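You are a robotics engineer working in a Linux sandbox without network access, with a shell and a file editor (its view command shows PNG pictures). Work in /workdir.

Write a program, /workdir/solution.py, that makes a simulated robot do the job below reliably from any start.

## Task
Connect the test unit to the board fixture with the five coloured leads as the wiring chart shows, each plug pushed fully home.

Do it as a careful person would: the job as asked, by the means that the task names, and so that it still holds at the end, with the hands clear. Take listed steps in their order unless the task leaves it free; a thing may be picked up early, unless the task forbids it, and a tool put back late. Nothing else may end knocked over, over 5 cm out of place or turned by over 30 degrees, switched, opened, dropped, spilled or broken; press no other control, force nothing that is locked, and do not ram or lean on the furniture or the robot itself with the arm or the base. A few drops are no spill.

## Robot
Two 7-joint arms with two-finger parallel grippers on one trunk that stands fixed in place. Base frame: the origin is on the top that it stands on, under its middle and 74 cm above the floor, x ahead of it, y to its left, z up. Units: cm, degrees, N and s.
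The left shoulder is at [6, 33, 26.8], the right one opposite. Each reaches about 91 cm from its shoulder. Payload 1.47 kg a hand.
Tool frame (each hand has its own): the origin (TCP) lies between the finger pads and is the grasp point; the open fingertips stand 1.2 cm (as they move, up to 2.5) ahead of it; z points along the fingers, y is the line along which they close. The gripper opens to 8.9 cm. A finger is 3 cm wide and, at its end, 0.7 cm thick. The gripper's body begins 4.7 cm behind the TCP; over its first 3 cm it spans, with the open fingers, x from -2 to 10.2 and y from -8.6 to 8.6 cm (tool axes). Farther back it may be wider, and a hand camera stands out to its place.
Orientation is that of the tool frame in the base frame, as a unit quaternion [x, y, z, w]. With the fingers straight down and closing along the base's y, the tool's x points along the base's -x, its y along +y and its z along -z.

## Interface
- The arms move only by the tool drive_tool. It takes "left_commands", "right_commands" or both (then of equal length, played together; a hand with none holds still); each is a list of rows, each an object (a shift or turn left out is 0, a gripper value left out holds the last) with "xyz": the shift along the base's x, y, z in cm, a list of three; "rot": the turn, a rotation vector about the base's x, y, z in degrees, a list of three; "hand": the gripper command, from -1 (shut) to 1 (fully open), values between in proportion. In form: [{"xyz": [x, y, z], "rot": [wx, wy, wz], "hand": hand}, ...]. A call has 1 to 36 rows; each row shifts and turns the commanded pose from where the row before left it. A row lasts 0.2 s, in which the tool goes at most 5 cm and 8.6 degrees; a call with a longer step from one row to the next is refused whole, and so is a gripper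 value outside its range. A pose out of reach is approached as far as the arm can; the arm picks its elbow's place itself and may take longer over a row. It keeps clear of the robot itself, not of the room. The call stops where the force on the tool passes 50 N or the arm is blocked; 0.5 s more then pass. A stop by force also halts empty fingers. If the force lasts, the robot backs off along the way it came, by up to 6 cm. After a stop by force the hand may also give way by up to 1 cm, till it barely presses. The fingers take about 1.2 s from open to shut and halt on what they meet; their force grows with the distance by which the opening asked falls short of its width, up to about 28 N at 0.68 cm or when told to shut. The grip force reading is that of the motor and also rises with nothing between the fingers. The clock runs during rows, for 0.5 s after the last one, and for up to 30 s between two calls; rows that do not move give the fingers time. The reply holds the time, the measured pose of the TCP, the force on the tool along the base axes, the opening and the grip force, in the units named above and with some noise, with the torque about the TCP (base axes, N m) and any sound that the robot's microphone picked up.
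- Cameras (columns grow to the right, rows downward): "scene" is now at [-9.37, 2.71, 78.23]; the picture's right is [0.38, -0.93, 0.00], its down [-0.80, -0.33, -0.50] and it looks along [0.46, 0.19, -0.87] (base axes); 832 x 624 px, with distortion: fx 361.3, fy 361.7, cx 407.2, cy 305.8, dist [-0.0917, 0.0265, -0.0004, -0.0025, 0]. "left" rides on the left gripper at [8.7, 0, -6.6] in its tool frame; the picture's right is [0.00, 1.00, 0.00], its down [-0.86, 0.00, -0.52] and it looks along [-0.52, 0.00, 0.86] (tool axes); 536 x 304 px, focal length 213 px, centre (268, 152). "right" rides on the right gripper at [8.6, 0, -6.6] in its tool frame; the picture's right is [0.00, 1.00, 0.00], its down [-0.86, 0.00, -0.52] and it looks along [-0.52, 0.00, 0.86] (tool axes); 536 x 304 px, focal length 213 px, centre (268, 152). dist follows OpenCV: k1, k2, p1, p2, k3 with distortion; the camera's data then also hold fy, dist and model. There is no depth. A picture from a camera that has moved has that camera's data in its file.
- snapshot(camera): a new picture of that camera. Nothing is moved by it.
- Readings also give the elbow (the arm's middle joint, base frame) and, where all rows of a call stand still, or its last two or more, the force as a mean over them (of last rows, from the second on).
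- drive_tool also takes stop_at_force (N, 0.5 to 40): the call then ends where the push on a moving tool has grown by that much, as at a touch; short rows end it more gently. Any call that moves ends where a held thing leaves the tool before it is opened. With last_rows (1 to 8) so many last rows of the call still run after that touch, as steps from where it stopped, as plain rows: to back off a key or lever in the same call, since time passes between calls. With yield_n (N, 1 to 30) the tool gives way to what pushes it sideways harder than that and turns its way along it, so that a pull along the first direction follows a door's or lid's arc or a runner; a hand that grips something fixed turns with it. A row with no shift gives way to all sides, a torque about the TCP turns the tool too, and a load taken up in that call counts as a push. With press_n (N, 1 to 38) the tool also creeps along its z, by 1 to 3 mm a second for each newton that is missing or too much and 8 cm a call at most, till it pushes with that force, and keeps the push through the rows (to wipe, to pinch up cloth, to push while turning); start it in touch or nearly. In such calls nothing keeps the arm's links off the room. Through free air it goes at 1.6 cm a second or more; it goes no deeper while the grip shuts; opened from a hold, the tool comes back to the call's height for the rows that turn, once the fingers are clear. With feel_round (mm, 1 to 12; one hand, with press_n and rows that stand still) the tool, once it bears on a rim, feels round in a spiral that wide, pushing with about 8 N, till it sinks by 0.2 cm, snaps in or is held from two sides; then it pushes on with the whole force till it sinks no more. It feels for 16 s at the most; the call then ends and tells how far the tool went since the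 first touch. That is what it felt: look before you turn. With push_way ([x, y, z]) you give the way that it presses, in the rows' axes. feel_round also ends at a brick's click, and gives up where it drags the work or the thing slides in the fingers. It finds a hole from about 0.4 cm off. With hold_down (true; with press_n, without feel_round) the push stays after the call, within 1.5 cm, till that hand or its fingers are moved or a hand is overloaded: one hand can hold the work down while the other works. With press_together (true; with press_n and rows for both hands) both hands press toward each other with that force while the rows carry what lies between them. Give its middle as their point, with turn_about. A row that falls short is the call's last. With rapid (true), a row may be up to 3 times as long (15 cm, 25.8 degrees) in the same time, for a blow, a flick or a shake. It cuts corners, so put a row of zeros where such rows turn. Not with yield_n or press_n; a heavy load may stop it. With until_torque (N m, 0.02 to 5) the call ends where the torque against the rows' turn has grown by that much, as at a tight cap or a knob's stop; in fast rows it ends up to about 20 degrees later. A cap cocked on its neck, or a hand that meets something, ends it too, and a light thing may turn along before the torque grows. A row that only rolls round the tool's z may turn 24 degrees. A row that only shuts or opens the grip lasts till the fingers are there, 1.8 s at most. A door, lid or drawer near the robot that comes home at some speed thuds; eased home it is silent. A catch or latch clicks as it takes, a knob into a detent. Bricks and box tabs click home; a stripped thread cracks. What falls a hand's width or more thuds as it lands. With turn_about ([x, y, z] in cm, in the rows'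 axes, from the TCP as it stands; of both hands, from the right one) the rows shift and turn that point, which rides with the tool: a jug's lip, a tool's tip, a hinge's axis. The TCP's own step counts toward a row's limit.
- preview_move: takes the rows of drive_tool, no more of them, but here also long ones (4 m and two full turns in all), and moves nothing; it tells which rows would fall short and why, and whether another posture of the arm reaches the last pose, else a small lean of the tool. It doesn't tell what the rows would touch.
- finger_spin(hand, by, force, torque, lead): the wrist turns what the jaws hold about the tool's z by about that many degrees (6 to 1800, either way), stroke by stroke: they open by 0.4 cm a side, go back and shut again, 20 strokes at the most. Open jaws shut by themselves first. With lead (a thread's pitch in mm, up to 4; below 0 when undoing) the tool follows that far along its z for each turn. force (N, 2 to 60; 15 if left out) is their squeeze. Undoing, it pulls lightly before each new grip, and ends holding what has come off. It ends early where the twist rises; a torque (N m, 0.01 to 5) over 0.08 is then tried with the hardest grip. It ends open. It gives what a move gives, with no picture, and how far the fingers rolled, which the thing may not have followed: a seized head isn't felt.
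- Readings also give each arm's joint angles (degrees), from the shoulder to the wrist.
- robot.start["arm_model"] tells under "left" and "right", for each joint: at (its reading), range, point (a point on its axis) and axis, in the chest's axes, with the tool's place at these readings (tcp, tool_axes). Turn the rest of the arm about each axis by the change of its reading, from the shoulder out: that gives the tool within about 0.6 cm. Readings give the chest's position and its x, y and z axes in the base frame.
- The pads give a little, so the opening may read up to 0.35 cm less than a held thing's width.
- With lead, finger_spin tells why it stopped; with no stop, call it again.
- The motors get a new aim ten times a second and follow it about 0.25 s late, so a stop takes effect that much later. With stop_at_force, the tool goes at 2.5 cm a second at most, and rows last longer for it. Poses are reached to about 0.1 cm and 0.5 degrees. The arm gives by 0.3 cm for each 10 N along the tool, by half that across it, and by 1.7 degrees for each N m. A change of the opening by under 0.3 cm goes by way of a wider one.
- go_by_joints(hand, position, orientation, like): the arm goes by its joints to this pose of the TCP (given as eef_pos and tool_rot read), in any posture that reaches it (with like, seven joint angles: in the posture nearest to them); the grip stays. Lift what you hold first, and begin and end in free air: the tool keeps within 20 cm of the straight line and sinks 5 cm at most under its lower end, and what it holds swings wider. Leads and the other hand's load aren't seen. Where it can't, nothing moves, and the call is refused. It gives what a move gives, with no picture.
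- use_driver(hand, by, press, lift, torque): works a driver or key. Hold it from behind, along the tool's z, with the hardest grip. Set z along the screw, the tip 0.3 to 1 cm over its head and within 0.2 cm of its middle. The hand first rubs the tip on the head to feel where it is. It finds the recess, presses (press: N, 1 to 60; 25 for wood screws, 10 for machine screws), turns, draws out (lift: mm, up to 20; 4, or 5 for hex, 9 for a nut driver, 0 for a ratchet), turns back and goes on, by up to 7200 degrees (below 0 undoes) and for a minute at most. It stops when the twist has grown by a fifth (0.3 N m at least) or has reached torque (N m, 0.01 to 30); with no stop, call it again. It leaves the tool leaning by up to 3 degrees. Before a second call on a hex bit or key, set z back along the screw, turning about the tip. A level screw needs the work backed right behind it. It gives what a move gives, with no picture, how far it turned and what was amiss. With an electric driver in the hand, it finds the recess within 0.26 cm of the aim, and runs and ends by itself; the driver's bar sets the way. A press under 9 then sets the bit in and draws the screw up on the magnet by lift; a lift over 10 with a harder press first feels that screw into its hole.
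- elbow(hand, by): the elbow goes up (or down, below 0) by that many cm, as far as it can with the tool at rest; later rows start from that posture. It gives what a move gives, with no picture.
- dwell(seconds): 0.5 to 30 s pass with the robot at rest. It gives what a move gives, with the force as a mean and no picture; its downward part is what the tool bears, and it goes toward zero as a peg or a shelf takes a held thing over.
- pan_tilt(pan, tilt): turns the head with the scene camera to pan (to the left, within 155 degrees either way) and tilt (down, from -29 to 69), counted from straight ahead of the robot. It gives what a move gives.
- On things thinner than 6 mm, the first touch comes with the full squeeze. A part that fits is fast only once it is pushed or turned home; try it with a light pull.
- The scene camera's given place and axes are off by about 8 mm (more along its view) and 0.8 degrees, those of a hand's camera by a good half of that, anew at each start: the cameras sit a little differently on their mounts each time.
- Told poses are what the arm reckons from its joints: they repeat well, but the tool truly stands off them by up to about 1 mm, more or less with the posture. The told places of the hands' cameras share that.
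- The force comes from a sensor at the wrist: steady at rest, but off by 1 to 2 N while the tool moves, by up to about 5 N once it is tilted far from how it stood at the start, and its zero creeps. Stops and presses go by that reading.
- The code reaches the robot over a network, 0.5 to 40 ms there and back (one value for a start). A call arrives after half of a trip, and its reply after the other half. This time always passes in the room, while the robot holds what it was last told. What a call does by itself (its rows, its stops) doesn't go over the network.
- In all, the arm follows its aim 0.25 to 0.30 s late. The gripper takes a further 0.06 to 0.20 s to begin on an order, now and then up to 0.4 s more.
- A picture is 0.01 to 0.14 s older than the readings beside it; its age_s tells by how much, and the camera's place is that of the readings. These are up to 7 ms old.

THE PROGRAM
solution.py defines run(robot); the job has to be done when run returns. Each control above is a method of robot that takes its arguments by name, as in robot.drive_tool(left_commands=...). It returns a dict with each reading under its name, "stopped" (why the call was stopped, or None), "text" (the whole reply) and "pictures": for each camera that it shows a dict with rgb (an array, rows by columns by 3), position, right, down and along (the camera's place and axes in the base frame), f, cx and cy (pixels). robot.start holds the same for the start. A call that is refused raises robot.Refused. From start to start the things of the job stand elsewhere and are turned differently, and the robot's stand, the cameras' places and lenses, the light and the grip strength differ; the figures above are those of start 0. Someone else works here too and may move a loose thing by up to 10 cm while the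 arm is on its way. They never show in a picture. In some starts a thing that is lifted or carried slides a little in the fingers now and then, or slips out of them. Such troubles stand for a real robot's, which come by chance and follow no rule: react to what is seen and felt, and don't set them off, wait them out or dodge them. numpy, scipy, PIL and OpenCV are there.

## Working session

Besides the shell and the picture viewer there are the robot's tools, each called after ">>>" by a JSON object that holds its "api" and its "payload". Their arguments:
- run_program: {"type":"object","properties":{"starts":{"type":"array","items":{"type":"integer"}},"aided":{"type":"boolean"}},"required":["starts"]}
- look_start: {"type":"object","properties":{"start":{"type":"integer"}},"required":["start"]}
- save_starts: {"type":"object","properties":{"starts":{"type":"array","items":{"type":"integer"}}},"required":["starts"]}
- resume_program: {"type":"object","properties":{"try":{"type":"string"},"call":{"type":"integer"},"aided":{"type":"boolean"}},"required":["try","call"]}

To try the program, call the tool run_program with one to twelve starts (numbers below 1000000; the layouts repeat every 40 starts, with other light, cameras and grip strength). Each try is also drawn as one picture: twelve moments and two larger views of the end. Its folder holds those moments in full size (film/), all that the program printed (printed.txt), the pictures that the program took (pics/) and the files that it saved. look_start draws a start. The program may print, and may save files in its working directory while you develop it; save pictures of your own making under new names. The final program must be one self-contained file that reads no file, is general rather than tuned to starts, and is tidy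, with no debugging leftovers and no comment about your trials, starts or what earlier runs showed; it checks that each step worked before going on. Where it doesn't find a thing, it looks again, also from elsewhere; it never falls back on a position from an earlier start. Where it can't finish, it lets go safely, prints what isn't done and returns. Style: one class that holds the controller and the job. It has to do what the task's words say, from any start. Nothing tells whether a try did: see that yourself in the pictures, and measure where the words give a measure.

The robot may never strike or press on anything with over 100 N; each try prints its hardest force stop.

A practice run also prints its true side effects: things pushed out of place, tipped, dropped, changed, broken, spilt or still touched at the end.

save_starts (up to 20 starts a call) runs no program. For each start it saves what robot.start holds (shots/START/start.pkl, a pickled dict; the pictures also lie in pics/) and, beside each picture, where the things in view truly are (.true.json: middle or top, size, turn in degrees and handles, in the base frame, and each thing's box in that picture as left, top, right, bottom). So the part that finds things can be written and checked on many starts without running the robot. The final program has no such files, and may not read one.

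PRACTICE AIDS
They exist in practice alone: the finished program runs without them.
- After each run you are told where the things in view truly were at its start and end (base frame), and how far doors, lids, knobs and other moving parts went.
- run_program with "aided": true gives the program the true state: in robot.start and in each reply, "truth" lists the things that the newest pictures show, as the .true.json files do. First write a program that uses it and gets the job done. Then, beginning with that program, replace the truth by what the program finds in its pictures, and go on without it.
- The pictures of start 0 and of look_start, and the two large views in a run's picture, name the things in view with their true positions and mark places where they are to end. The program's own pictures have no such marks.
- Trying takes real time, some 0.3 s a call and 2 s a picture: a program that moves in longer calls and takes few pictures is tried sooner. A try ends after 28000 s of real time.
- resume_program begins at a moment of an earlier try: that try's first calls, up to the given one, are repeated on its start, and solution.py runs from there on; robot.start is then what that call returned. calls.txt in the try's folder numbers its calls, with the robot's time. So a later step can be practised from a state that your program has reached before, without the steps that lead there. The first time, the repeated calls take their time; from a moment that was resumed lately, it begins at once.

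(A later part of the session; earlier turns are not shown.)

```bash
cd /workdir; sed -n 420,800p solution.py
```

```text
        x = x + spread * least_squares(lambda step: np.r_[drawn(x + spread * step) - seen, (x - start) / spread + step],
                                       np.zeros(len(x)), xtol=1e-3, ftol=1e-4, max_nfev=15).x
    model = drawn(x)
    return x, float(np.minimum(model, seen).sum() / (np.maximum(model, seen).sum() + 1e-6))


def lying(x):
    return np.array([x[0], x[1], BODY_HALF]), plug_axes(x[2])


def fit_lying(view, colour, place, headings):
    """The best of several fits of a plug that lies on the bench: its colour, middle, heading and overlap."""
    fits = [fit_outline([view], colour, lying, [place[0], place[1], heading], np.array([2.0, 2.0, 60.0]))
            for heading in headings]
    x, overlap = max(fits, key=lambda fit: fit[1])
    return {"colour": colour, "at": lying(x)[0], "heading": x[2], "overlap": overlap}


def overlaid(view, plug):
    """How much of a level plug's body another lead hides in a picture; a tint counts double, glare not at all."""
    axes = plug_axes(plug["heading"])
    pixels = pixels_around(view, plug["at"], axes, 0, view["free"])
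    pixels = pixels[outside_outline(view, plug["at"], axes, pixels, PLUG_HULLS[:1]) < -2.5]
    if len(pixels) == 0:
        return 0.0
    cover = view["cover"][:, pixels[:, 1], pixels[:, 0]]
    own = COLOURS.index(plug["colour"])
    foreign = cover[[index for index in range(len(TINTS)) if index != own]].max(axis=0) > 0.4
    brightness = view["rgb"][pixels[:, 1], pixels[:, 0]].max(axis=1)
    black = (cover[own] < 0.3) & (brightness < 0.7 * np.percentile(brightness, 75))
    return float(foreign.mean() + (foreign | black).mean())


def noted(notes, plug):
    """How many of the notes (colour, place) are about this plug where it lies now."""
    return sum(colour == plug["colour"] and np.linalg.norm(place - plug["at"]) < 2.5 for colour, place in notes)


def trailed(end, puller, length):
    """Where a loose end comes to lie when the point a length of cable away from it is taken to puller."""
    reach = np.linalg.norm((end - puller)[..., :2], axis=-1, keepdims=True)
    return puller + (end - puller) * np.minimum(length / (reach + 1e-6), 1)


# ---------------------------------------------------------------- the chart and the labels

# The chart's inks as multiples of its paper's red, green and blue, in the order of COLOURS.
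INKS = np.array([[0.88, 0.25, 0.22], [0.98, 0.80, 0.20], [0.22, 0.62, 0.33], [0.18, 0.35, 0.80], [0.25, 0.25, 0.25]])
# Its easel's lean, and the length of a lead's bar on it in rows' heights.
CHART_LEAN, BAR_LENGTH = 30.0, 3.55
# Words are compared at this size in pixels.
WORD_SIZE = (72, 24)


def rays_through(view, pixels):
    """The lines of sight through pixels of a hand camera's picture."""
    return np.c_[(pixels - view["centre"]) / view["focal"], np.ones(len(pixels))] @ view["axes"].T


def tinted_bars(view):
    """For each colour but black, the slim bars of that ink in a picture, as the lines of sight to their ends."""
    rgb = cv2.GaussianBlur(view["rgb"].astype(np.float32), (0, 0), 0.6)
    paper = cv2.blur(cv2.morphologyEx(rgb, cv2.MORPH_CLOSE, np.ones((21, 21))), (5, 5))
    share = (1 - rgb / (paper + 1)) @ ((1 - INKS) / np.linalg.norm(1 - INKS, axis=1, keepdims=True)).T
    bars = [[] for _ in TINTS]
    for index, found in enumerate(bars):
        inked = (share[..., index] > 0.35) & (share[..., index] > share.max(axis=2) - 1e-6)
        joined = ndimage.binary_dilation(ndimage.binary_opening(inked, np.ones((2, 2))), np.ones((3, 11)))
        labels, _ = ndimage.label(joined)
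        for number, box in enumerate(ndimage.find_objects(labels), 1):
            pixels = np.argwhere((labels[box] == number) & inked[box])[:, ::-1] + [box[1].start, box[0].start]
            if len(pixels) < 80:
                continue
            _, spread, ways = np.linalg.svd(pixels - pixels.mean(axis=0), full_matrices=False)
            along = pixels @ ways[0]
            if spread[0] > 4 * spread[1] and 35 < np.ptp(along) < 220:
                tips = np.array([pixels[np.abs(along - end) < 5].mean(axis=0) for end in (along.min(), along.max())])
                found.append(rays_through(view, tips[np.argsort(-tips[:, 0])]))
    return bars


def chart_rows(view):
    """Find the chart by its bars, one above the other.

    Returns where each colour's bar begins and the sheet's axes, a row's height long, all drawn to
    an arbitrary distance from the camera; or None.
    """
    sheets = []
    for rays in map(np.array, itertools.islice(itertools.product(*tinted_bars(view)), 2000)):
        if rays[..., 2].max() > -0.02:
            continue
        level = rays / -rays[..., 2:]
        across = unit(((level[:, 1] - level[:, 0]) / (level[:, 0] ** 2).sum(axis=1, keepdims=True)).sum(axis=0))
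        upward = turn(-CHART_LEAN * across) @ UP
        ends = rays / (rays @ np.cross(upward, across))[..., None]
        lengths = np.linalg.norm(ends[:, 1] - ends[:, 0], axis=1)
        pitch = np.median(lengths) / BAR_LENGTH
        # The fixture may hide the beginning of one bar.
        ends[lengths.argmin(), 0] = ends[lengths.argmin(), 1] - across * pitch * BAR_LENGTH
        drawn = (ends - ends[:, 0].mean(axis=0)) @ np.array([across, upward]).T / pitch
        heights = drawn[..., 1].mean(axis=1)
        slots = np.round(heights - heights.min()).astype(int)
        misfit = (drawn - [[[0, slot - slots.mean()], [BAR_LENGTH, slot - slots.mean()]] for slot in slots]).std()
        if len(set(slots)) == 4 and slots.max() < 5 and misfit < 0.15:
            sheets.append((misfit, view["at"] + ends[:, 0], across * pitch, upward * pitch, slots))
    if not sheets:
        return None
    _, starts, across, upward, slots = min(sheets, key=lambda sheet: sheet[0])
    line = np.polyfit(slots, starts, 1)
    spare = [line[0] * slot + line[1] for slot in range(slots.max() - 4, 5) if slot not in slots]
    strokes = project(view, np.array(spare)[:, None] + np.outer(np.linspace(0, BAR_LENGTH, 30), across))
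    return [*starts, spare[np.percentile(sample(grey(view), strokes), 80, axis=1).argmin()]], across, upward


def writing(view, origin, across, upward, xs, ys):
    """The writing on a patch of a plane, cropped and brought to a standard size; a blank if none can be seen."""
    blank = np.zeros(np.prod(WORD_SIZE))
    pixels = project(view, plane_grid(origin, across, upward, np.linspace(*xs, 160), np.linspace(*ys, 60)[::-1]))
    if not in_picture(view, pixels).all():
        return blank
    patch = sample(grey(view), pixels)
    ink = np.clip(1 - patch / np.percentile(patch, 80, axis=0).clip(np.median(patch)), 0, 1)
    marks, _ = ndimage.label(ink > 0.5 * np.percentile(ink, 99), np.ones((3, 3)))
    middle = np.isin(marks, marks[22:38]) & (marks > 0)
    if middle.sum() < 40:
        return blank
    crop = ink[ndimage.find_objects(middle.astype(int))[0]]
    crop = cv2.GaussianBlur(cv2.resize(crop, WORD_SIZE, interpolation=cv2.INTER_AREA), (0, 0), 1.5)
    return unit(crop - crop.mean()).ravel()


def chart_entries(view):
    """What the chart says at the two ends of each colour's bar; nothing if the picture doesn't show the chart."""
    sheet = chart_rows(view)
    if sheet is None:
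        return []
    starts, across, upward = sheet
    return np.array([[writing(view, start, across, upward, span, (-0.35, 0.65)) for start in starts]
                     for span in ((-1.5, -0.3), (BAR_LENGTH + 0.25, BAR_LENGTH + 3.36))])


def socket_labels(view, row):
    """What is written over each socket of a row."""
    return np.array([writing(view, place, direction(row[3]), UP, (-1.88, 1.88), (1.15, 3.7))
                     for place in socket_places(row)])


def pair_up(likeness):
    """The best socket for each colour, and by how much that pairing beats the next best."""
    totals = sorted((likeness[range(5), order].sum(), order) for order in itertools.permutations(range(5)))
    return totals[-1][1], totals[-1][0] - totals[-2][0]


class LeadJob:
    """Finds the sockets, reads the chart, and plugs in the leads one end at a time."""

    def __init__(self, robot):
        self.robot = robot
        self.state = robot.start
        self.model = {hand: {key: np.array(value, float) for key, value in robot.start["arm_model"][hand].items()}
                      for hand in HANDS}
        self.chest = np.array(robot.start["chest position"])
        self.aim = {}
        for hand in HANDS:
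            self.take_aim(hand)
        self.mount = {hand: np.zeros(7) for hand in HANDS}
        self.sightings = {hand: [] for hand in HANDS}
        self.rows = {}
        self.origin, self.yaw = np.zeros(3), 0.0
        self.wiring = {}
        self.plugged, self.unplugged, self.in_doubt = set(), set(), False
        self.loose, self.layers, self.map_range = [], None, None
        self.misses, self.pulls, self.phantoms, self.bad_pinches = [], [], [], []
        self.faults = collections.Counter()

    # ------------------------------------------------------------ frames

    def world(self, u, n, z):
        return self.origin + u * direction(self.yaw) + n * direction(self.yaw - 90) + z * UP

    def bench(self, points):
        return (points - self.origin) @ np.stack([direction(self.yaw), direction(self.yaw - 90), UP], axis=1)

    def facing(self, u, n, z, swing=0.0, pitch=0.0):
        """A tool pose, given in bench coordinates, that looks at the socket faces."""
        return np.r_[self.world(u, n, z), self.yaw + 90 + swing, pitch, 0.0]

    def home(self, hand):
        return self.facing(-21 if hand == "right" else 21, 18.5, 24)

    # ------------------------------------------------------------ motion

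    def tool(self, hand):
        return np.array(self.state[hand + "_eef_pos"]), Rotation.from_quat(self.state[hand + "_tool_rot"]).as_matrix()

    def take_aim(self, hand):
        """Take the measured pose for the commanded one, its heading wound as the wrist joint is."""
        place, axes = self.tool(hand)
        wrist = self.state[hand + "_joint angles"][6] * np.sign(self.model[hand]["axis"][0][2])
        self.aim[hand] = tool_pose(place, axes, self.neutral_heading(hand, place) - wrist)

    def neutral_heading(self, hand, place):
        return bearing(place - self.chest - self.model[hand]["point"][0]) + 180

    def posture(self, hand, pose):
        return arm_posture(self.model[hand], pose[:3] - self.chest, tool_axes(pose))

    def rows_through(self, hand, poses, step, angle):
        """Rows that lead through the poses in straight lines."""
        rows, last = [], self.aim[hand]
        for pose in poses:
            pose = np.array(pose, float)
            neutral = self.neutral_heading(hand, pose[:3])
            pose[3] = neutral + wrap(pose[3] - neutral)
            change = pose - last
            count = int(np.ceil(max(np.linalg.norm(change[:3]) / step, np.abs(change[3:]).sum() / angle, 1e-6)))
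            for between in np.linspace(last, pose, count + 1)[1:]:
                rows.append({"xyz": (between - last)[:3].tolist(),
                             "rot": turn_between(tool_axes(last), tool_axes(between)).tolist()})
                last = between
        return rows

    def reaches(self, hand, *poses):
        rows = self.rows_through(hand, poses, 30, 45)
        return "every row is in reach" in self.robot.preview_move(**{hand + "_commands": rows})["text"]

    def drive(self, hand, rows, **options):
        self.state = self.robot.drive_tool(**{hand + "_commands": rows}, **options)
        self.take_aim(hand)
        self.in_doubt |= self.heard("pop")

    def heard(self, sound):
        return any(line.startswith("heard") and sound in line for line in self.state["text"].splitlines())

    def move(self, hand, *poses, opening=None, step=4.5, rest=1, **options):
        """Drive through the poses. True if the tool was not stopped and arrived."""
        rows = self.rows_through(hand, poses, step, 8.3)
        if opening is not None:
            rows[0]["hand"] = 2 * opening / FULL_OPENING - 1
        rows += [{}] * rest
        for first in range(0, len(rows), 36):
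            self.drive(hand, rows[first:first + 36], **options)
            if self.state["stopped"]:
                return False
        return self.is_at(hand, poses[-1])

    def is_at(self, hand, pose):
        return np.linalg.norm(self.aim[hand][:3] - pose[:3]) < 0.7

    def grip(self, hand, opening):
        """Open or shut the fingers where they stand. Returns the opening that they reach."""
        self.move(hand, self.aim[hand], opening=opening, rest=2)
        return self.state[hand + "_opening"]

    def go_home(self, hand):
        """Lift the empty hand clear of everything and take it, in its plain posture, to where it overlooks the bench."""
        home = self.home(hand)
        if self.is_at(hand, home):
            return
        if self.aim[hand][2] < 16:
            above = raised(self.aim[hand], max(self.aim[hand][2], 10.5))
            self.move(hand, above, self.way_out(above, 17), rest=0)
        arrived = self.move(hand, home, opening=FULL_OPENING)
        if not arrived or abs(self.state[hand + "_joint angles"][2]) > 18:
            self.settle(hand, home)

    def way_out(self, pose, height=CARRY_HEIGHT):
        """The pose lifted to a height and moved clear of the boxes' faces."""
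        out = raised(pose, height)
        out[:3] += max(8 - self.bench(out[:3])[1], 0) * direction(self.yaw - 90)
        return out

    def withdraw(self):
        for hand in sorted(HANDS, key=lambda hand: self.aim[hand][2]):
            self.go_home(hand)

    def make_room(self, hand):
        """Take the other hand out of this one's way."""
        other, parked = ("left", self.facing(36, 16, 28)) if hand == "right" else ("right", self.facing(-27, 42, 28))
        if not self.is_at(other, parked):
            self.withdraw()
            self.move(other, parked, rest=0)

    def settle(self, hand, pose):
        """Go to a pose in free air and bring the arm into its plain posture there."""
        joints = self.posture(hand, pose)
        if joints is not None:
            try:
                self.state = self.robot.go_by_joints(
                    hand=hand, position=pose[:3].tolist(), like=joints.tolist(),
                    orientation=Rotation.from_matrix(tool_axes(pose)).as_quat().tolist())
                self.take_aim(hand)
            except self.robot.Refused:
                pass
        return self.is_at(hand, pose) or self.move(hand, pose)

    def look(self, camera):
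        picture = self.robot.snapshot(camera=camera)["pictures"][camera]
        view = corrected(picture, self.mount.get(camera, np.zeros(7)))
        if camera in HANDS:
            view.update(tool=self.tool(camera), opening=self.state[camera + "_opening"])
        return view

    # ------------------------------------------------------------ finding the boxes

    def find_bench(self):
        """Place the bench frame roughly, from the bundle of leads that lies along the boxes."""
        line = lead_line(corrected(self.robot.start["pictures"]["scene"], np.zeros(7)))
        for pan, tilt in ((0, 60), (30, 55), (-30, 55), (10, 45)):
            if line is not None:
                break
            self.state = self.robot.pan_tilt(pan=pan, tilt=tilt)
            line = lead_line(self.look("scene"))
        if line is None:
            raise RuntimeError("the leads are nowhere to be seen")
        self.yaw = line[1]
        self.origin = line[0] - 17 * direction(self.yaw - 90)

    def find_boxes(self):
        """Look for the two rows of sockets and lay the bench frame through them."""
        for u, n, z, swing in ((-8, 24, 28, 0), (-8, 16, 28, 0), (-12, 30, 30, 0), (-20, 22, 30, -25), (-4, 22, 22, 15)):
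            self.settle("right", self.facing(u, n, z, swing, 12))
            view = self.look("right")
            for guess in (0, -6, 6):
                rows = find_rows(view, self.world(0, guess, SOCKET_HEIGHT), self.yaw)[:2]
                if len(rows) == 2:
                    rows.sort(key=lambda row: self.bench(row[:3])[0])
                    self.rows = {hand: np.array(rows) for hand in HANDS}
                    self.lay_frame(rows)
                    return
        raise RuntimeError("the sockets are nowhere to be seen")

    def lay_frame(self, rows):
        self.origin = (rows[0][:3] + rows[1][:3]) / 2 * [1, 1, 0]
        self.yaw = bearing(rows[1][:3] - rows[0][:3])

    def sight_sockets(self, hand, view, reach):
        """Note where the sockets show in a picture and refit the hand's camera to all such notes."""
        seen = []
        for box, row in enumerate(self.rows[hand]):
            for socket, place in enumerate(socket_places(row)):
                if np.linalg.norm(place - view["at"]) < 50 and in_picture(view, project(view, place), 10):
                    pixel = socket_pixel(view, place, row[3], reach)
                    if pixel is not None:
                        seen.append((box, socket, pixel))
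        if len(seen) < 2:
            return 0
        self.sightings[hand].append((view["told"], *(np.array(column) for column in zip(*seen))))
        self.mount[hand], self.rows[hand] = adjust(self.sightings[hand], self.mount[hand], self.rows[hand])
        return len(seen)

    def calibrate(self, hand):
        """View the nearer box's sockets from several sides. Returns the readings of its labels."""
        box = HANDS.index(hand)
        middle = self.bench(self.rows[hand][box][:3])[0]
        inward = 1 if hand == "right" else -1
        self.sight_sockets(hand, self.look(hand), 1.6)
        pictures = []
        for u, n, z, swing, pitch in ((0, 5, 12, 0, 35), (-4, 5, 14, -35 * inward, 15), (6, 5, 14, 35 * inward, 15),
                                      (0, 4, 12, 0, 0)):
            if self.move(hand, self.facing(middle + inward * u, n, z, swing, pitch), rest=2):
                view = self.look(hand)
                if self.sight_sockets(hand, view, 1.4):
                    pictures.append(view["told"])
        self.go_home(hand)
        if not pictures:
            raise RuntimeError("the sockets can't be seen from close by")
        return [socket_labels(corrected(picture, self.mount[hand]), self.rows[hand][box]) for picture in pictures]

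    def read_chart(self, labels):
        """Find each lead's two sockets by matching what the chart says with the boxes' labels.

        Each entry is taken from the view that shows it best; one that no view shows gets the socket left over.
        """
        likeness = np.zeros((len(BOXES), len(COLOURS), len(COLOURS)))
        for pose in ((30, 4, 27, -15, 48), (36, -6, 35, 0, 27), (24, 6, 30, -35, 46), (26, 8, 28, -5, 45),
                     (38, 6, 30, -10, 38), (20, 14, 30, -20, 42)):
            self.move("left", self.facing(*pose), rest=2)
            for known, column, readings in zip(likeness, chart_entries(self.look("left")), labels):
                match = np.max([column @ reading.T for reading in readings], axis=0)
```

```bash
cd /workdir; sed -n 800,1180p solution.py
```

```text
                match = np.max([column @ reading.T for reading in readings], axis=0)
                clearer = match.max(axis=1) > np.maximum(known.max(axis=1), 0.55)
                known[clearer] = match[clearer]
            sockets, margins = zip(*map(pair_up, likeness))
            if likeness.any(axis=2).all() and min(margins) > 0.25:
                break
        if min(margins) < 0.1:
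            raise RuntimeError("the wiring chart can't be read")
        self.wiring = dict(zip(COLOURS, zip(*sockets)))

    def survey(self):
        """Find the sockets, measure them with both hands' cameras, and read the chart."""
        self.find_bench()
        self.find_boxes()
        self.move("right", self.home("right"))
        high = self.aim["left"].copy()
        high[2] = max(high[2], 42)
        self.move("left", high)
        self.settle("left", self.home("left") + [0, 0, 16, 0, 0, 0])
        self.move("left", self.home("left"), rest=2)
        labels = [self.calibrate("right")]
        self.rows["left"] = self.rows["right"].copy()
        labels.append(self.calibrate("left"))
        self.lay_frame([self.rows["right"][0], self.rows["left"][1]])
        self.read_chart(labels)

    # ------------------------------------------------------------ seeing the leads

    def map_points(self, height):
        return plane_grid(self.world(0, 0, height), direction(self.yaw), direction(self.yaw - 90), MAP_U, MAP_N)

    def on_open_bench(self, points):
        """Which points are clear of the boxes and of the robot's own feet."""
        local = self.bench(points)
        clear = (np.abs(local[..., 0]) > self.box_reach()) | (local[..., 1] > -0.4)
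        return clear & (local[..., 1] < BENCH_EDGE) & (self.foot_distance(points) > FOOT_RADIUS + 0.7)

    def foot_distance(self, points):
        """How far points are from the nearest of the head's mast and the two arms' bases."""
        feet = [np.zeros(3)] + [self.model[hand]["point"][0] for hand in HANDS]
        return np.min([np.linalg.norm((points - foot - self.chest)[..., :2], axis=-1) for foot in feet], axis=0)

    def box_reach(self):
        return self.bench(self.rows["left"][1][:3])[0] + BOX_HALF_WIDTH

    def study(self, view, distance):
        """Add to a hand camera's view where it sees past the fingers and where each lead's colour shows."""
        view["free"] = ~finger_mask(view)
        points = self.map_points(0)[::4, ::4]
        pixels = project(view, points)
        local = self.bench(points)
        plain = in_picture(view, pixels) & (local[..., 1] > 1) & (local[..., 1] < 24) & self.on_open_bench(points)
        plain &= sample(view["free"].astype(np.float32), pixels) > 0.99
        colours = sample(view["rgb"], pixels)[plain] if plain.sum() > 30 else view["rgb"][view["free"]]
        view["cover"] = coverage(view["rgb"], np.median(colours, axis=0), view["focal"][0] / distance)
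        return view

    def lead_map(self, view, height):
        """The view's colours on a level grid over the bench, and which cells it sees."""
        points = self.map_points(height)
        pixels = project(view, points)
        seen = in_picture(view, pixels, 1) & self.on_open_bench(points)
        seen &= sample(view["free"].astype(np.float32), pixels) > 0.99
        return np.array([sample(layer, pixels) * seen for layer in view["cover"]]), seen

    def find_plugs(self, view, colours):
        """The plugs of these colours that a view shows lying on the bench."""
        layers, _ = self.lead_map(view, BODY_HALF)
        points = self.map_points(BODY_HALF)
        plugs = []
        for colour in colours:
            solid = (layers[COLOURS.index(colour)] > 0.5).astype(np.uint8)
            bulk = cv2.GaussianBlur(solid.astype(np.float32), (0, 0), 0.65 / MAP_STEP)
            peaks = np.argwhere((bulk > 0.47) & (bulk == ndimage.maximum_filter(bulk, int(3 / MAP_STEP))))
            for i, j in sorted(peaks.tolist(), key=lambda peak: -bulk[tuple(peak)])[:4]:
                near = np.linalg.norm(points - points[i, j], axis=2)
                tail = points[(solid > 0) & (near > 2.3) & (near < 4.0)]
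                ways = [bearing(points[i, j] - spot) for spot in tail]
                headings = [max(ways, key=lambda way: np.sum(np.abs(wrap(np.array(ways) - way)) < 15))] if ways else []
                plug = fit_lying(view, colour, points[i, j], headings or [self.yaw])
                if plug["overlap"] < 0.82:
                    plug = fit_lying(view, colour, points[i, j], plug["heading"] + np.arange(0, 360, 60))
                if plug["overlap"] > 0.55:
                    plugs.append(plug)
        return plugs

    def on_map(self, layer, points):
        local = self.bench(points)
        cells = np.reshape([local[..., 1] - MAP_N[0], local[..., 0] - MAP_U[0]], (2, -1)) / MAP_STEP
        return ndimage.map_coordinates(layer, cells, order=1, mode="nearest").reshape(local.shape[:-1])

    def distance_to(self, colours):
        """A map of the distance to the nearest lead of these colours."""
        leads = self.layers[[COLOURS.index(colour) for colour in colours]].max(axis=0)
        return ndimage.distance_transform_edt(cv2.GaussianBlur(leads, (0, 0), 0.8) < 0.35) * MAP_STEP

    def room(self, colour):
        return self.distance_to([other for other in COLOURS if other != colour])

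    def socket(self, hand, colour, box):
        """The mouth of a lead's socket in a box, as this hand has measured it, and the way into it."""
        row = self.rows[hand][box]
        return socket_places(row)[self.wiring[colour][box]], direction(row[3] + 90)

    def seated_pixels(self, view, colour, box):
        """Pixels along the plug that sits in a socket."""
        mouth, inward = self.socket(HANDS[box], colour, box)
        return project(view, mouth - np.outer(np.linspace(1.0, 3.0, 12), inward))

    def standing_out(self, view, colour, box):
        """How far a plug stands out from being home in its socket, or None if the view shows no plug there."""
        mouth, inward = self.socket(HANDS[box], colour, box)
        axes = plug_axes(bearing(inward))
        gap, overlap = fit_outline([view], colour, lambda x: (mouth - inward * (BODY_LENGTH / 2 + x[0]), axes),
                                   [0.0], np.ones(1))
        return gap[0] if overlap > 0.55 and -0.5 < gap[0] < PIN_LENGTH else None

    def note_leads(self, view, candidates):
        """Add what a view shows to the map of the leads and to the list of possible plugs."""
        layers, seen = self.lead_map(view, CABLE_RADIUS)
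        distance = np.where(seen, np.linalg.norm(self.map_points(0) - view["at"], axis=2), np.inf)
        self.layers = np.where(distance < self.map_range, layers, self.layers).astype(np.float32)
        self.map_range = np.minimum(distance, self.map_range)
        for plug in self.find_plugs(view, [colour for colour in COLOURS if self.free_ends(colour)]):
            pixel = project(view, plug["at"])
            seated = [self.seated_pixels(view, colour, box) for colour, box in self.plugged if colour == plug["colour"]]
            if in_picture(view, pixel, 18) and all(np.linalg.norm(line - pixel, axis=1).min() > 12 for line in seated):
                plug["merit"] = plug["overlap"] - 0.008 * np.linalg.norm(plug["at"] - view["at"])
                plug["hidden"] = overlaid(view, plug)
                candidates.append(plug)

    def free_ends(self, colour):
        return [box for box in (0, 1) if (colour, box) not in self.plugged]

    def sort_plugs(self, candidates):
        """Keep the best candidates, one for each end that is not plugged in, and give each its box."""
        self.loose = []
        for colour in COLOURS:
            boxes, kept = self.free_ends(colour), []
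            taken = [place for shade, place in self.phantoms if shade == colour]
            for plug in sorted(candidates, key=lambda plug: -plug["merit"]):
                if plug["colour"] == colour and all(np.linalg.norm(plug["at"] - place) > 3.5 for place in taken):
                    kept.append(plug)
                    taken.append(plug["at"])
            kept = sorted(kept[:len(boxes)], key=lambda plug: self.bench(plug["at"])[0])
            if len(kept) == 1 and self.bench(kept[0]["at"])[0] > 0:
                boxes.reverse()
            self.loose += [dict(plug, box=box) for plug, box in zip(kept, boxes)]
        return len(self.loose) + len(self.plugged) == 2 * len(COLOURS)

    def take_stock(self):
        """Look over the bench for the loose plugs and the cables."""
        self.withdraw()
        views = [self.study(self.look(hand), 33) for hand in HANDS]
        self.layers = np.zeros((len(COLOURS), len(MAP_N), len(MAP_U)), np.float32)
        self.map_range = np.full(self.layers.shape[1:], np.inf)
        candidates = []
        for view in views:
            self.note_leads(view, candidates)
        for hand, u, n, z, swing in (("right", -16, 10, 18, 0), ("left", 16, 10, 18, 0),
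                                     ("right", -28, 12, 22, 40), ("left", 34, 8, 22, -20)):
            if self.sort_plugs(candidates):
                return
            self.move(hand, self.facing(u, n, z, swing), rest=2)
            self.note_leads(self.study(self.look(hand), z + 9), candidates)
            self.go_home(hand)
        if not self.sort_plugs(candidates):
            self.phantoms, self.in_doubt = [], True

    # ------------------------------------------------------------ planning

    def clearance(self, pose, but=None):
        """How far the hand stays from the boxes, the robot's feet and the plugs, bar one that it is after."""
        points = pose[:3] + HAND_POINTS @ tool_axes(pose).T
        local = self.bench(points)
        gaps = [self.foot_distance(points) - np.where(points[:, 2] < BOX_HEIGHT, FOOT_RADIUS, FOOT_RADIUS - 2)]
        for box, hand in enumerate(HANDS):
            u = self.bench(self.rows[hand][box][:3])[0]
            left, right = u - BOX_HALF_WIDTH, u + BOX_HALF_WIDTH
            gaps.append(block_distance(local, (left, -BOX_DEPTH, -9), (right, 0, BOX_HEIGHT)))
        gaps.append(block_distance(local, (left + 3, -BOX_DEPTH, -9), (right - 3, -1.5, BOARD_HEIGHT)))
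        for colour, box in self.plugged:
            u = self.bench(self.socket(HANDS[box], colour, box)[0])[0]
            gaps.append(block_distance(local, (u - BODY_HALF, 0, -9), (u + BODY_HALF, 5.5, SOCKET_HEIGHT + BODY_HALF)))
        for plug in self.loose:
            if but is None or (plug["colour"], plug["box"]) != (but["colour"], but["box"]):
                own = (points - plug["at"]) @ plug_axes(plug["heading"])
                gaps.append(block_distance(own, (-2.3, -0.5, -9), (2.6, 0.5, BODY_HALF)))
        return np.min(gaps)

    def fits(self, hand, pose, but=None):
        """Whether the hand can come down along its fingers to a pose."""
        way_down = [pose, raised(pose, pose[2] + 3), raised(pose, HOVER_HEIGHT)]
        return (all(self.clearance(step, but) > 0.15 for step in way_down)
                and all(self.posture(hand, step) is not None for step in (pose, raised(pose, HOVER_HEIGHT + 4))))

    def lowered(self, pose, room, gap):
        """The pose moved along the fingers until their tips are a gap above the bench, and above any other cable."""
        axes = tool_axes(pose)
        tips = pose[:3] + TIP_POINTS @ axes.T
        floor = np.where(self.on_map(room, tips) < 0.2, 2 * CABLE_RADIUS + 0.07, gap)
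        return raised(pose, pose[2] + (floor - tips[:, 2]).max())

    def plug_grasp(self, plug, room, style):
        """The pose that grasps a plug in a style (flip, pitch, roll), or None if the hand has no room for it."""
        flip, pitch, roll = style
        pose = np.r_[plug["at"], plug["heading"] + flip, pitch, roll]
        pose[:3] += tool_axes(pose) @ [0 if flip else GRASP_SETBACK, 0, -2.2]
        pose = self.lowered(pose, room, 0.05 if roll else 0.18)
        depth = (plug["at"] - pose[:3]) @ tool_axes(pose)[:, 2]
        return pose if depth < TIP_AHEAD + 0.16 and self.clearance(pose, plug) > 0.15 else None

    def plugging_hand(self, plug):
        """The hand nearer to the plug's box; after every third failure the other one takes its turn."""
        return HANDS[(plug["box"] + self.faults[plug["colour"], plug["box"]] // 3) % 2]

    def grasps(self, plug):
        """The best few ways to grasp a plug, as (hand, style, pose)."""
        room = self.room(plug["colour"])
        first = self.plugging_hand(plug)
        found = []
        for flip, pitch, roll in itertools.product((0, 180), (0, 14, -12), (0, 8, -8, 13, -13, 18, -18)):
            pose = self.plug_grasp(plug, room, (flip, pitch, roll))
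            if pose is not None:
                penalty = (abs(roll) + abs(pitch)) / 5 + 8 * (flip > 0 or pitch < 0)
                found += [(penalty + 8 * (hand != first), hand, (flip, pitch, roll), pose) for hand in HANDS]
        ranked = [grasp[1:] for grasp in sorted(found, key=lambda grasp: grasp[0])]
        return list(itertools.islice((grasp for grasp in ranked if self.fits(grasp[0], grasp[2], plug)), 8))

    def anchor(self, colour, box):
        """Where a lead's cable is free to bend once it is plugged into a box."""
        mouth, inward = self.socket(HANDS[box], colour, box)
        return (mouth - 7 * inward) * [1, 1, 0]

    def other_end(self, plug):
        """Where the lead's other end is, if that is known, and whether it is plugged in."""
        if (plug["colour"], 1 - plug["box"]) in self.plugged:
            return self.anchor(plug["colour"], 1 - plug["box"]), True
        others = [other["at"] for other in self.loose
                  if other["colour"] == plug["colour"] and other["box"] != plug["box"]]
        return (others[0] if others else None), False

    def ends_over(self, plug):
        """The leads that pass within a finger's reach of a plug, nearest first, each by its end on that side."""
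        body = plug["at"] + np.outer(np.linspace(-1.5, 2.5, 9), direction(plug["heading"]))
        gaps = sorted((self.on_map(self.distance_to([colour]), body).mean(), colour)
                      for colour in COLOURS if colour != plug["colour"])
        return [(colour, int(self.bench(plug["at"])[0] > 0)) for gap, colour in gaps if gap < 2.0]

    def setbacks(self, plug):
        return noted(self.misses + self.pulls, plug)

    def urgency(self, plug):
        """Low for a plug that later leads would bury and whose plugging in spoils nothing for the others."""
        u, n, _ = self.bench(plug["at"])
        cost = n + max(abs(u) - 20, 0)
        anchor = self.anchor(plug["colour"], plug["box"])
        end, fixed = self.other_end(plug)
        if end is not None and not fixed:
            dragged = trailed(end, anchor, LEAD_LENGTH - 7)
            pull = np.linalg.norm((dragged - end)[:2])
            cost += 0.4 * pull + 12 * (pull > 2 and self.bench(dragged)[1] < 8)
        onward = self.world(0, 14, 0) if end is None else end
        mouth = self.socket(HANDS[plug["box"]], plug["colour"], plug["box"])[0] * [1, 1, 0]
        hanging = np.r_[np.linspace(mouth, anchor, 6), np.linspace(anchor, anchor + 12 * unit(onward - anchor), 8)]
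        for other in self.loose:
            cost += 25 * (other is not plug and np.linalg.norm(hanging - other["at"], axis=1).min() < 4.5)
        return cost + 6 * self.setbacks(plug) + 3 * self.faults[plug["colour"], plug["box"]] + 15 * plug["hidden"]

    def open_ground(self, points, room):
        """How good places are for a plug to lie: clear of other leads, of the boxes and of the bench's edge."""
        u, n, _ = np.moveaxis(self.bench(points), -1, 0)
        inside = np.minimum.reduce([n - 13, BENCH_EDGE - 8 - n, 34 - np.abs(u), self.foot_distance(points) - 19])
        return np.minimum(self.on_map(room, points), 2.6) + 0.6 * np.minimum(inside, 0)

    def cable_grasps(self, plug):
        """Places to pinch a plug's cable, nearest to the plug first, as (hand, pose)."""
        own = self.layers[COLOURS.index(plug["colour"])]
        ridge = cv2.GaussianBlur(own, (0, 0), 0.25 / MAP_STEP)
        points = self.map_points(CABLE_RADIUS)
        strand = points[own > 0.4]
        crest = (ridge > 0.25) & (ridge == ndimage.maximum_filter(ridge, (7, 1))) | \
                (ridge > 0.25) & (ridge == ndimage.maximum_filter(ridge, (1, 7)))
        room = self.room(plug["colour"])
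        end, fixed = self.other_end(plug)
        nearest = 5 + 2 * max(noted(self.pulls, plug) - 1, 0)
        for spot in sorted(points[crest], key=lambda spot: np.linalg.norm(spot - plug["at"])):
            distance = np.linalg.norm(spot - plug["at"])
            near = strand[np.linalg.norm(strand - spot, axis=1) < 2.0]
            if distance < nearest or len(near) < 25 or self.on_map(room, spot) < 1.3:
                continue
            if noted(self.bad_pinches, dict(plug, at=spot)):
                continue
            if end is not None and np.linalg.norm(spot - end) < (8 if fixed else 5):
                continue
            _, spread, ways = np.linalg.svd(near - near.mean(axis=0), full_matrices=False)
            if spread[0] < 0.95 * np.sqrt(len(near)) or spread[1] > 0.25 * spread[0]:
                continue
            nearest = distance + 0.7
            hands = HANDS if self.bench(spot)[0] < -4 else HANDS[::-1]
            for hand, flip in itertools.product(hands, (0, 180)):
                pose = self.lowered(np.r_[near.mean(axis=0), bearing(ways[0]) + flip, 0, 0], room, 0.0)
                if pose[2] < TIP_AHEAD + 0.1 and self.fits(hand, pose):
                    yield hand, pose

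    # ------------------------------------------------------------ handling

    def hover(self, hand, pose):
        """Bring the hand over a grasp. Returns what its camera shows there, or None."""
        above = raised(pose, HOVER_HEIGHT)
        if self.move(hand, raised(pose, HOVER_HEIGHT + 4), above, opening=GRASP_OPENING, rest=2):
            return self.study(self.look(hand), HOVER_HEIGHT + 8)
        return None

    def come_down(self, hand, pose):
        """Lower the hand to a pose by feel. Returns how far above it the hand stopped."""
        near = raised(pose, pose[2] + 1.8)
        if self.move(hand, raised(pose, np.clip(self.aim[hand][2], near[2], CARRY_HEIGHT)), near, step=2.0, rest=0):
            self.move(hand, pose, step=0.2, stop_at_force=4)
        return self.tool(hand)[0][2] - pose[2]

    def holds(self, hand):
        return abs(self.state[hand + "_opening"] - 2 * BODY_HALF) < 0.2

    def let_go(self, hand):
        self.grip(hand, GRASP_OPENING)

    def look_closely(self, hand, plug, pose):
        """The plug as it shows from right above its grasp, though it may have been moved, or None."""
        view = self.hover(hand, pose)
        if view is None:
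            return None
        layers, visible = self.lead_map(view, CABLE_RADIUS)
        self.layers = np.where(visible, layers, self.layers).astype(np.float32)
        seen = fit_lying(view, plug["colour"], plug["at"], [plug["heading"], plug["heading"] + 180])
        if seen["overlap"] < 0.65:
            nearby = [other for other in self.find_plugs(view, [plug["colour"]])
                      if np.linalg.norm(other["at"] - plug["at"]) < 13]
            seen = max(nearby + [seen], key=lambda other: other["overlap"])
        if seen["overlap"] < 0.5:
            self.phantoms.append((plug["colour"], plug["at"]))
            return None
        return dict(plug, **seen, hidden=overlaid(view, seen))

    def line_up(self, plug):
        """Bring a hand over a plug. Returns the hand, the plug as seen from there, the grasp's style and its pose."""
        for _ in range(3):
            for hand, style, pose in self.grasps(plug):
                self.make_room(hand)
                if self.reaches(hand, raised(pose, HOVER_HEIGHT + 4), pose, self.way_out(pose)):
                    break
            else:
                return None
            seen = self.look_closely(hand, plug, pose)
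            if seen is None or seen["hidden"] > 0.12 + 0.15 * self.setbacks(plug):
                return None
            pose = self.plug_grasp(seen, self.room(plug["colour"]), style)
            if (pose is not None and np.linalg.norm(seen["at"] - plug["at"]) < 2
                    and abs(wrap(seen["heading"] - plug["heading"])) < 20):
                return hand, seen, style, pose
            plug = seen
        return None

    def pick_up(self, hand, plug, style, pose):
        """Grasp a plug, and nothing else, and lift it. Returns its middle in the tool frame, or None."""
        self.come_down(hand, pose)
        place, axes = self.tool(hand)
        if (plug["at"] - place) @ axes[:, 2] > TIP_AHEAD + 0.3:
            return None
        self.grip(hand, 0)
        place, axes = self.tool(hand)
        roll = np.radians(abs(style[2]))
        middle = (plug["at"] + UP * BODY_HALF * (np.cos(roll) + np.sin(roll) - 1) - place) @ axes * [1, 0, 1]
        view = self.study(self.look(hand), 9)
        caught = overlaid(view, dict(plug, at=place + axes @ middle, heading=self.aim[hand][3] + style[0]))
        if not self.holds(hand) or caught > 0.22 + 0.06 * self.setbacks(plug):
            self.let_go(hand)
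            return None
        clear = raised(self.aim[hand], self.aim[hand][2] + 1.0)
        back = clear - np.r_[1.5 * direction(plug["heading"]), 0, 0, 0]
        if self.clearance(back, plug) < 0:
```

```bash
cd /workdir; ls runs/023_start209 runs/023_start209/pics | head -60; cat runs/023_start209/printed.txt | head
```

```text
runs/023_start209:
calls.txt
dump.pkl
film
film.png
log.txt
pics
printed.txt
solution.py

runs/023_start209/pics:
000_left.json
000_left.png
000_right.json
000_right.png
000_scene.json
000_scene.png
003_right.json
003_right.png
009_right.json
009_right.png
011_right.json
011_right.png
014_right.json
014_right.png
016_right.json
016_right.png
019_right.json
019_right.png
022_left.json
022_left.png
024_left.json
024_left.png
027_left.json
027_left.png
029_left.json
029_left.png
032_left.json
032_left.png
037_left.json
037_left.png
039_left.json
039_left.png
041_right.json
041_right.png
042_left.json
042_left.png
047_left.json
047_left.png
054_left.json
054_left.png
062_right.json
062_right.png
063_left.json
063_left.png
068_right.json
068_right.png
073_right.json
073_right.png
086_right.json
```

```bash
cd /workdir; python3 -c "
import cv2
a=cv2.imread('runs/023_start209/pics/037_left.png'); b=cv2.imread('runs/023_start209/pics/039_left.png')
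import numpy as np
cv2.imwrite('view/chart_check.png', cv2.resize(np.vstack([a,b]),None,fx=2,fy=2,interpolation=cv2.INTER_CUBIC))"
```

```text
(no output)
```

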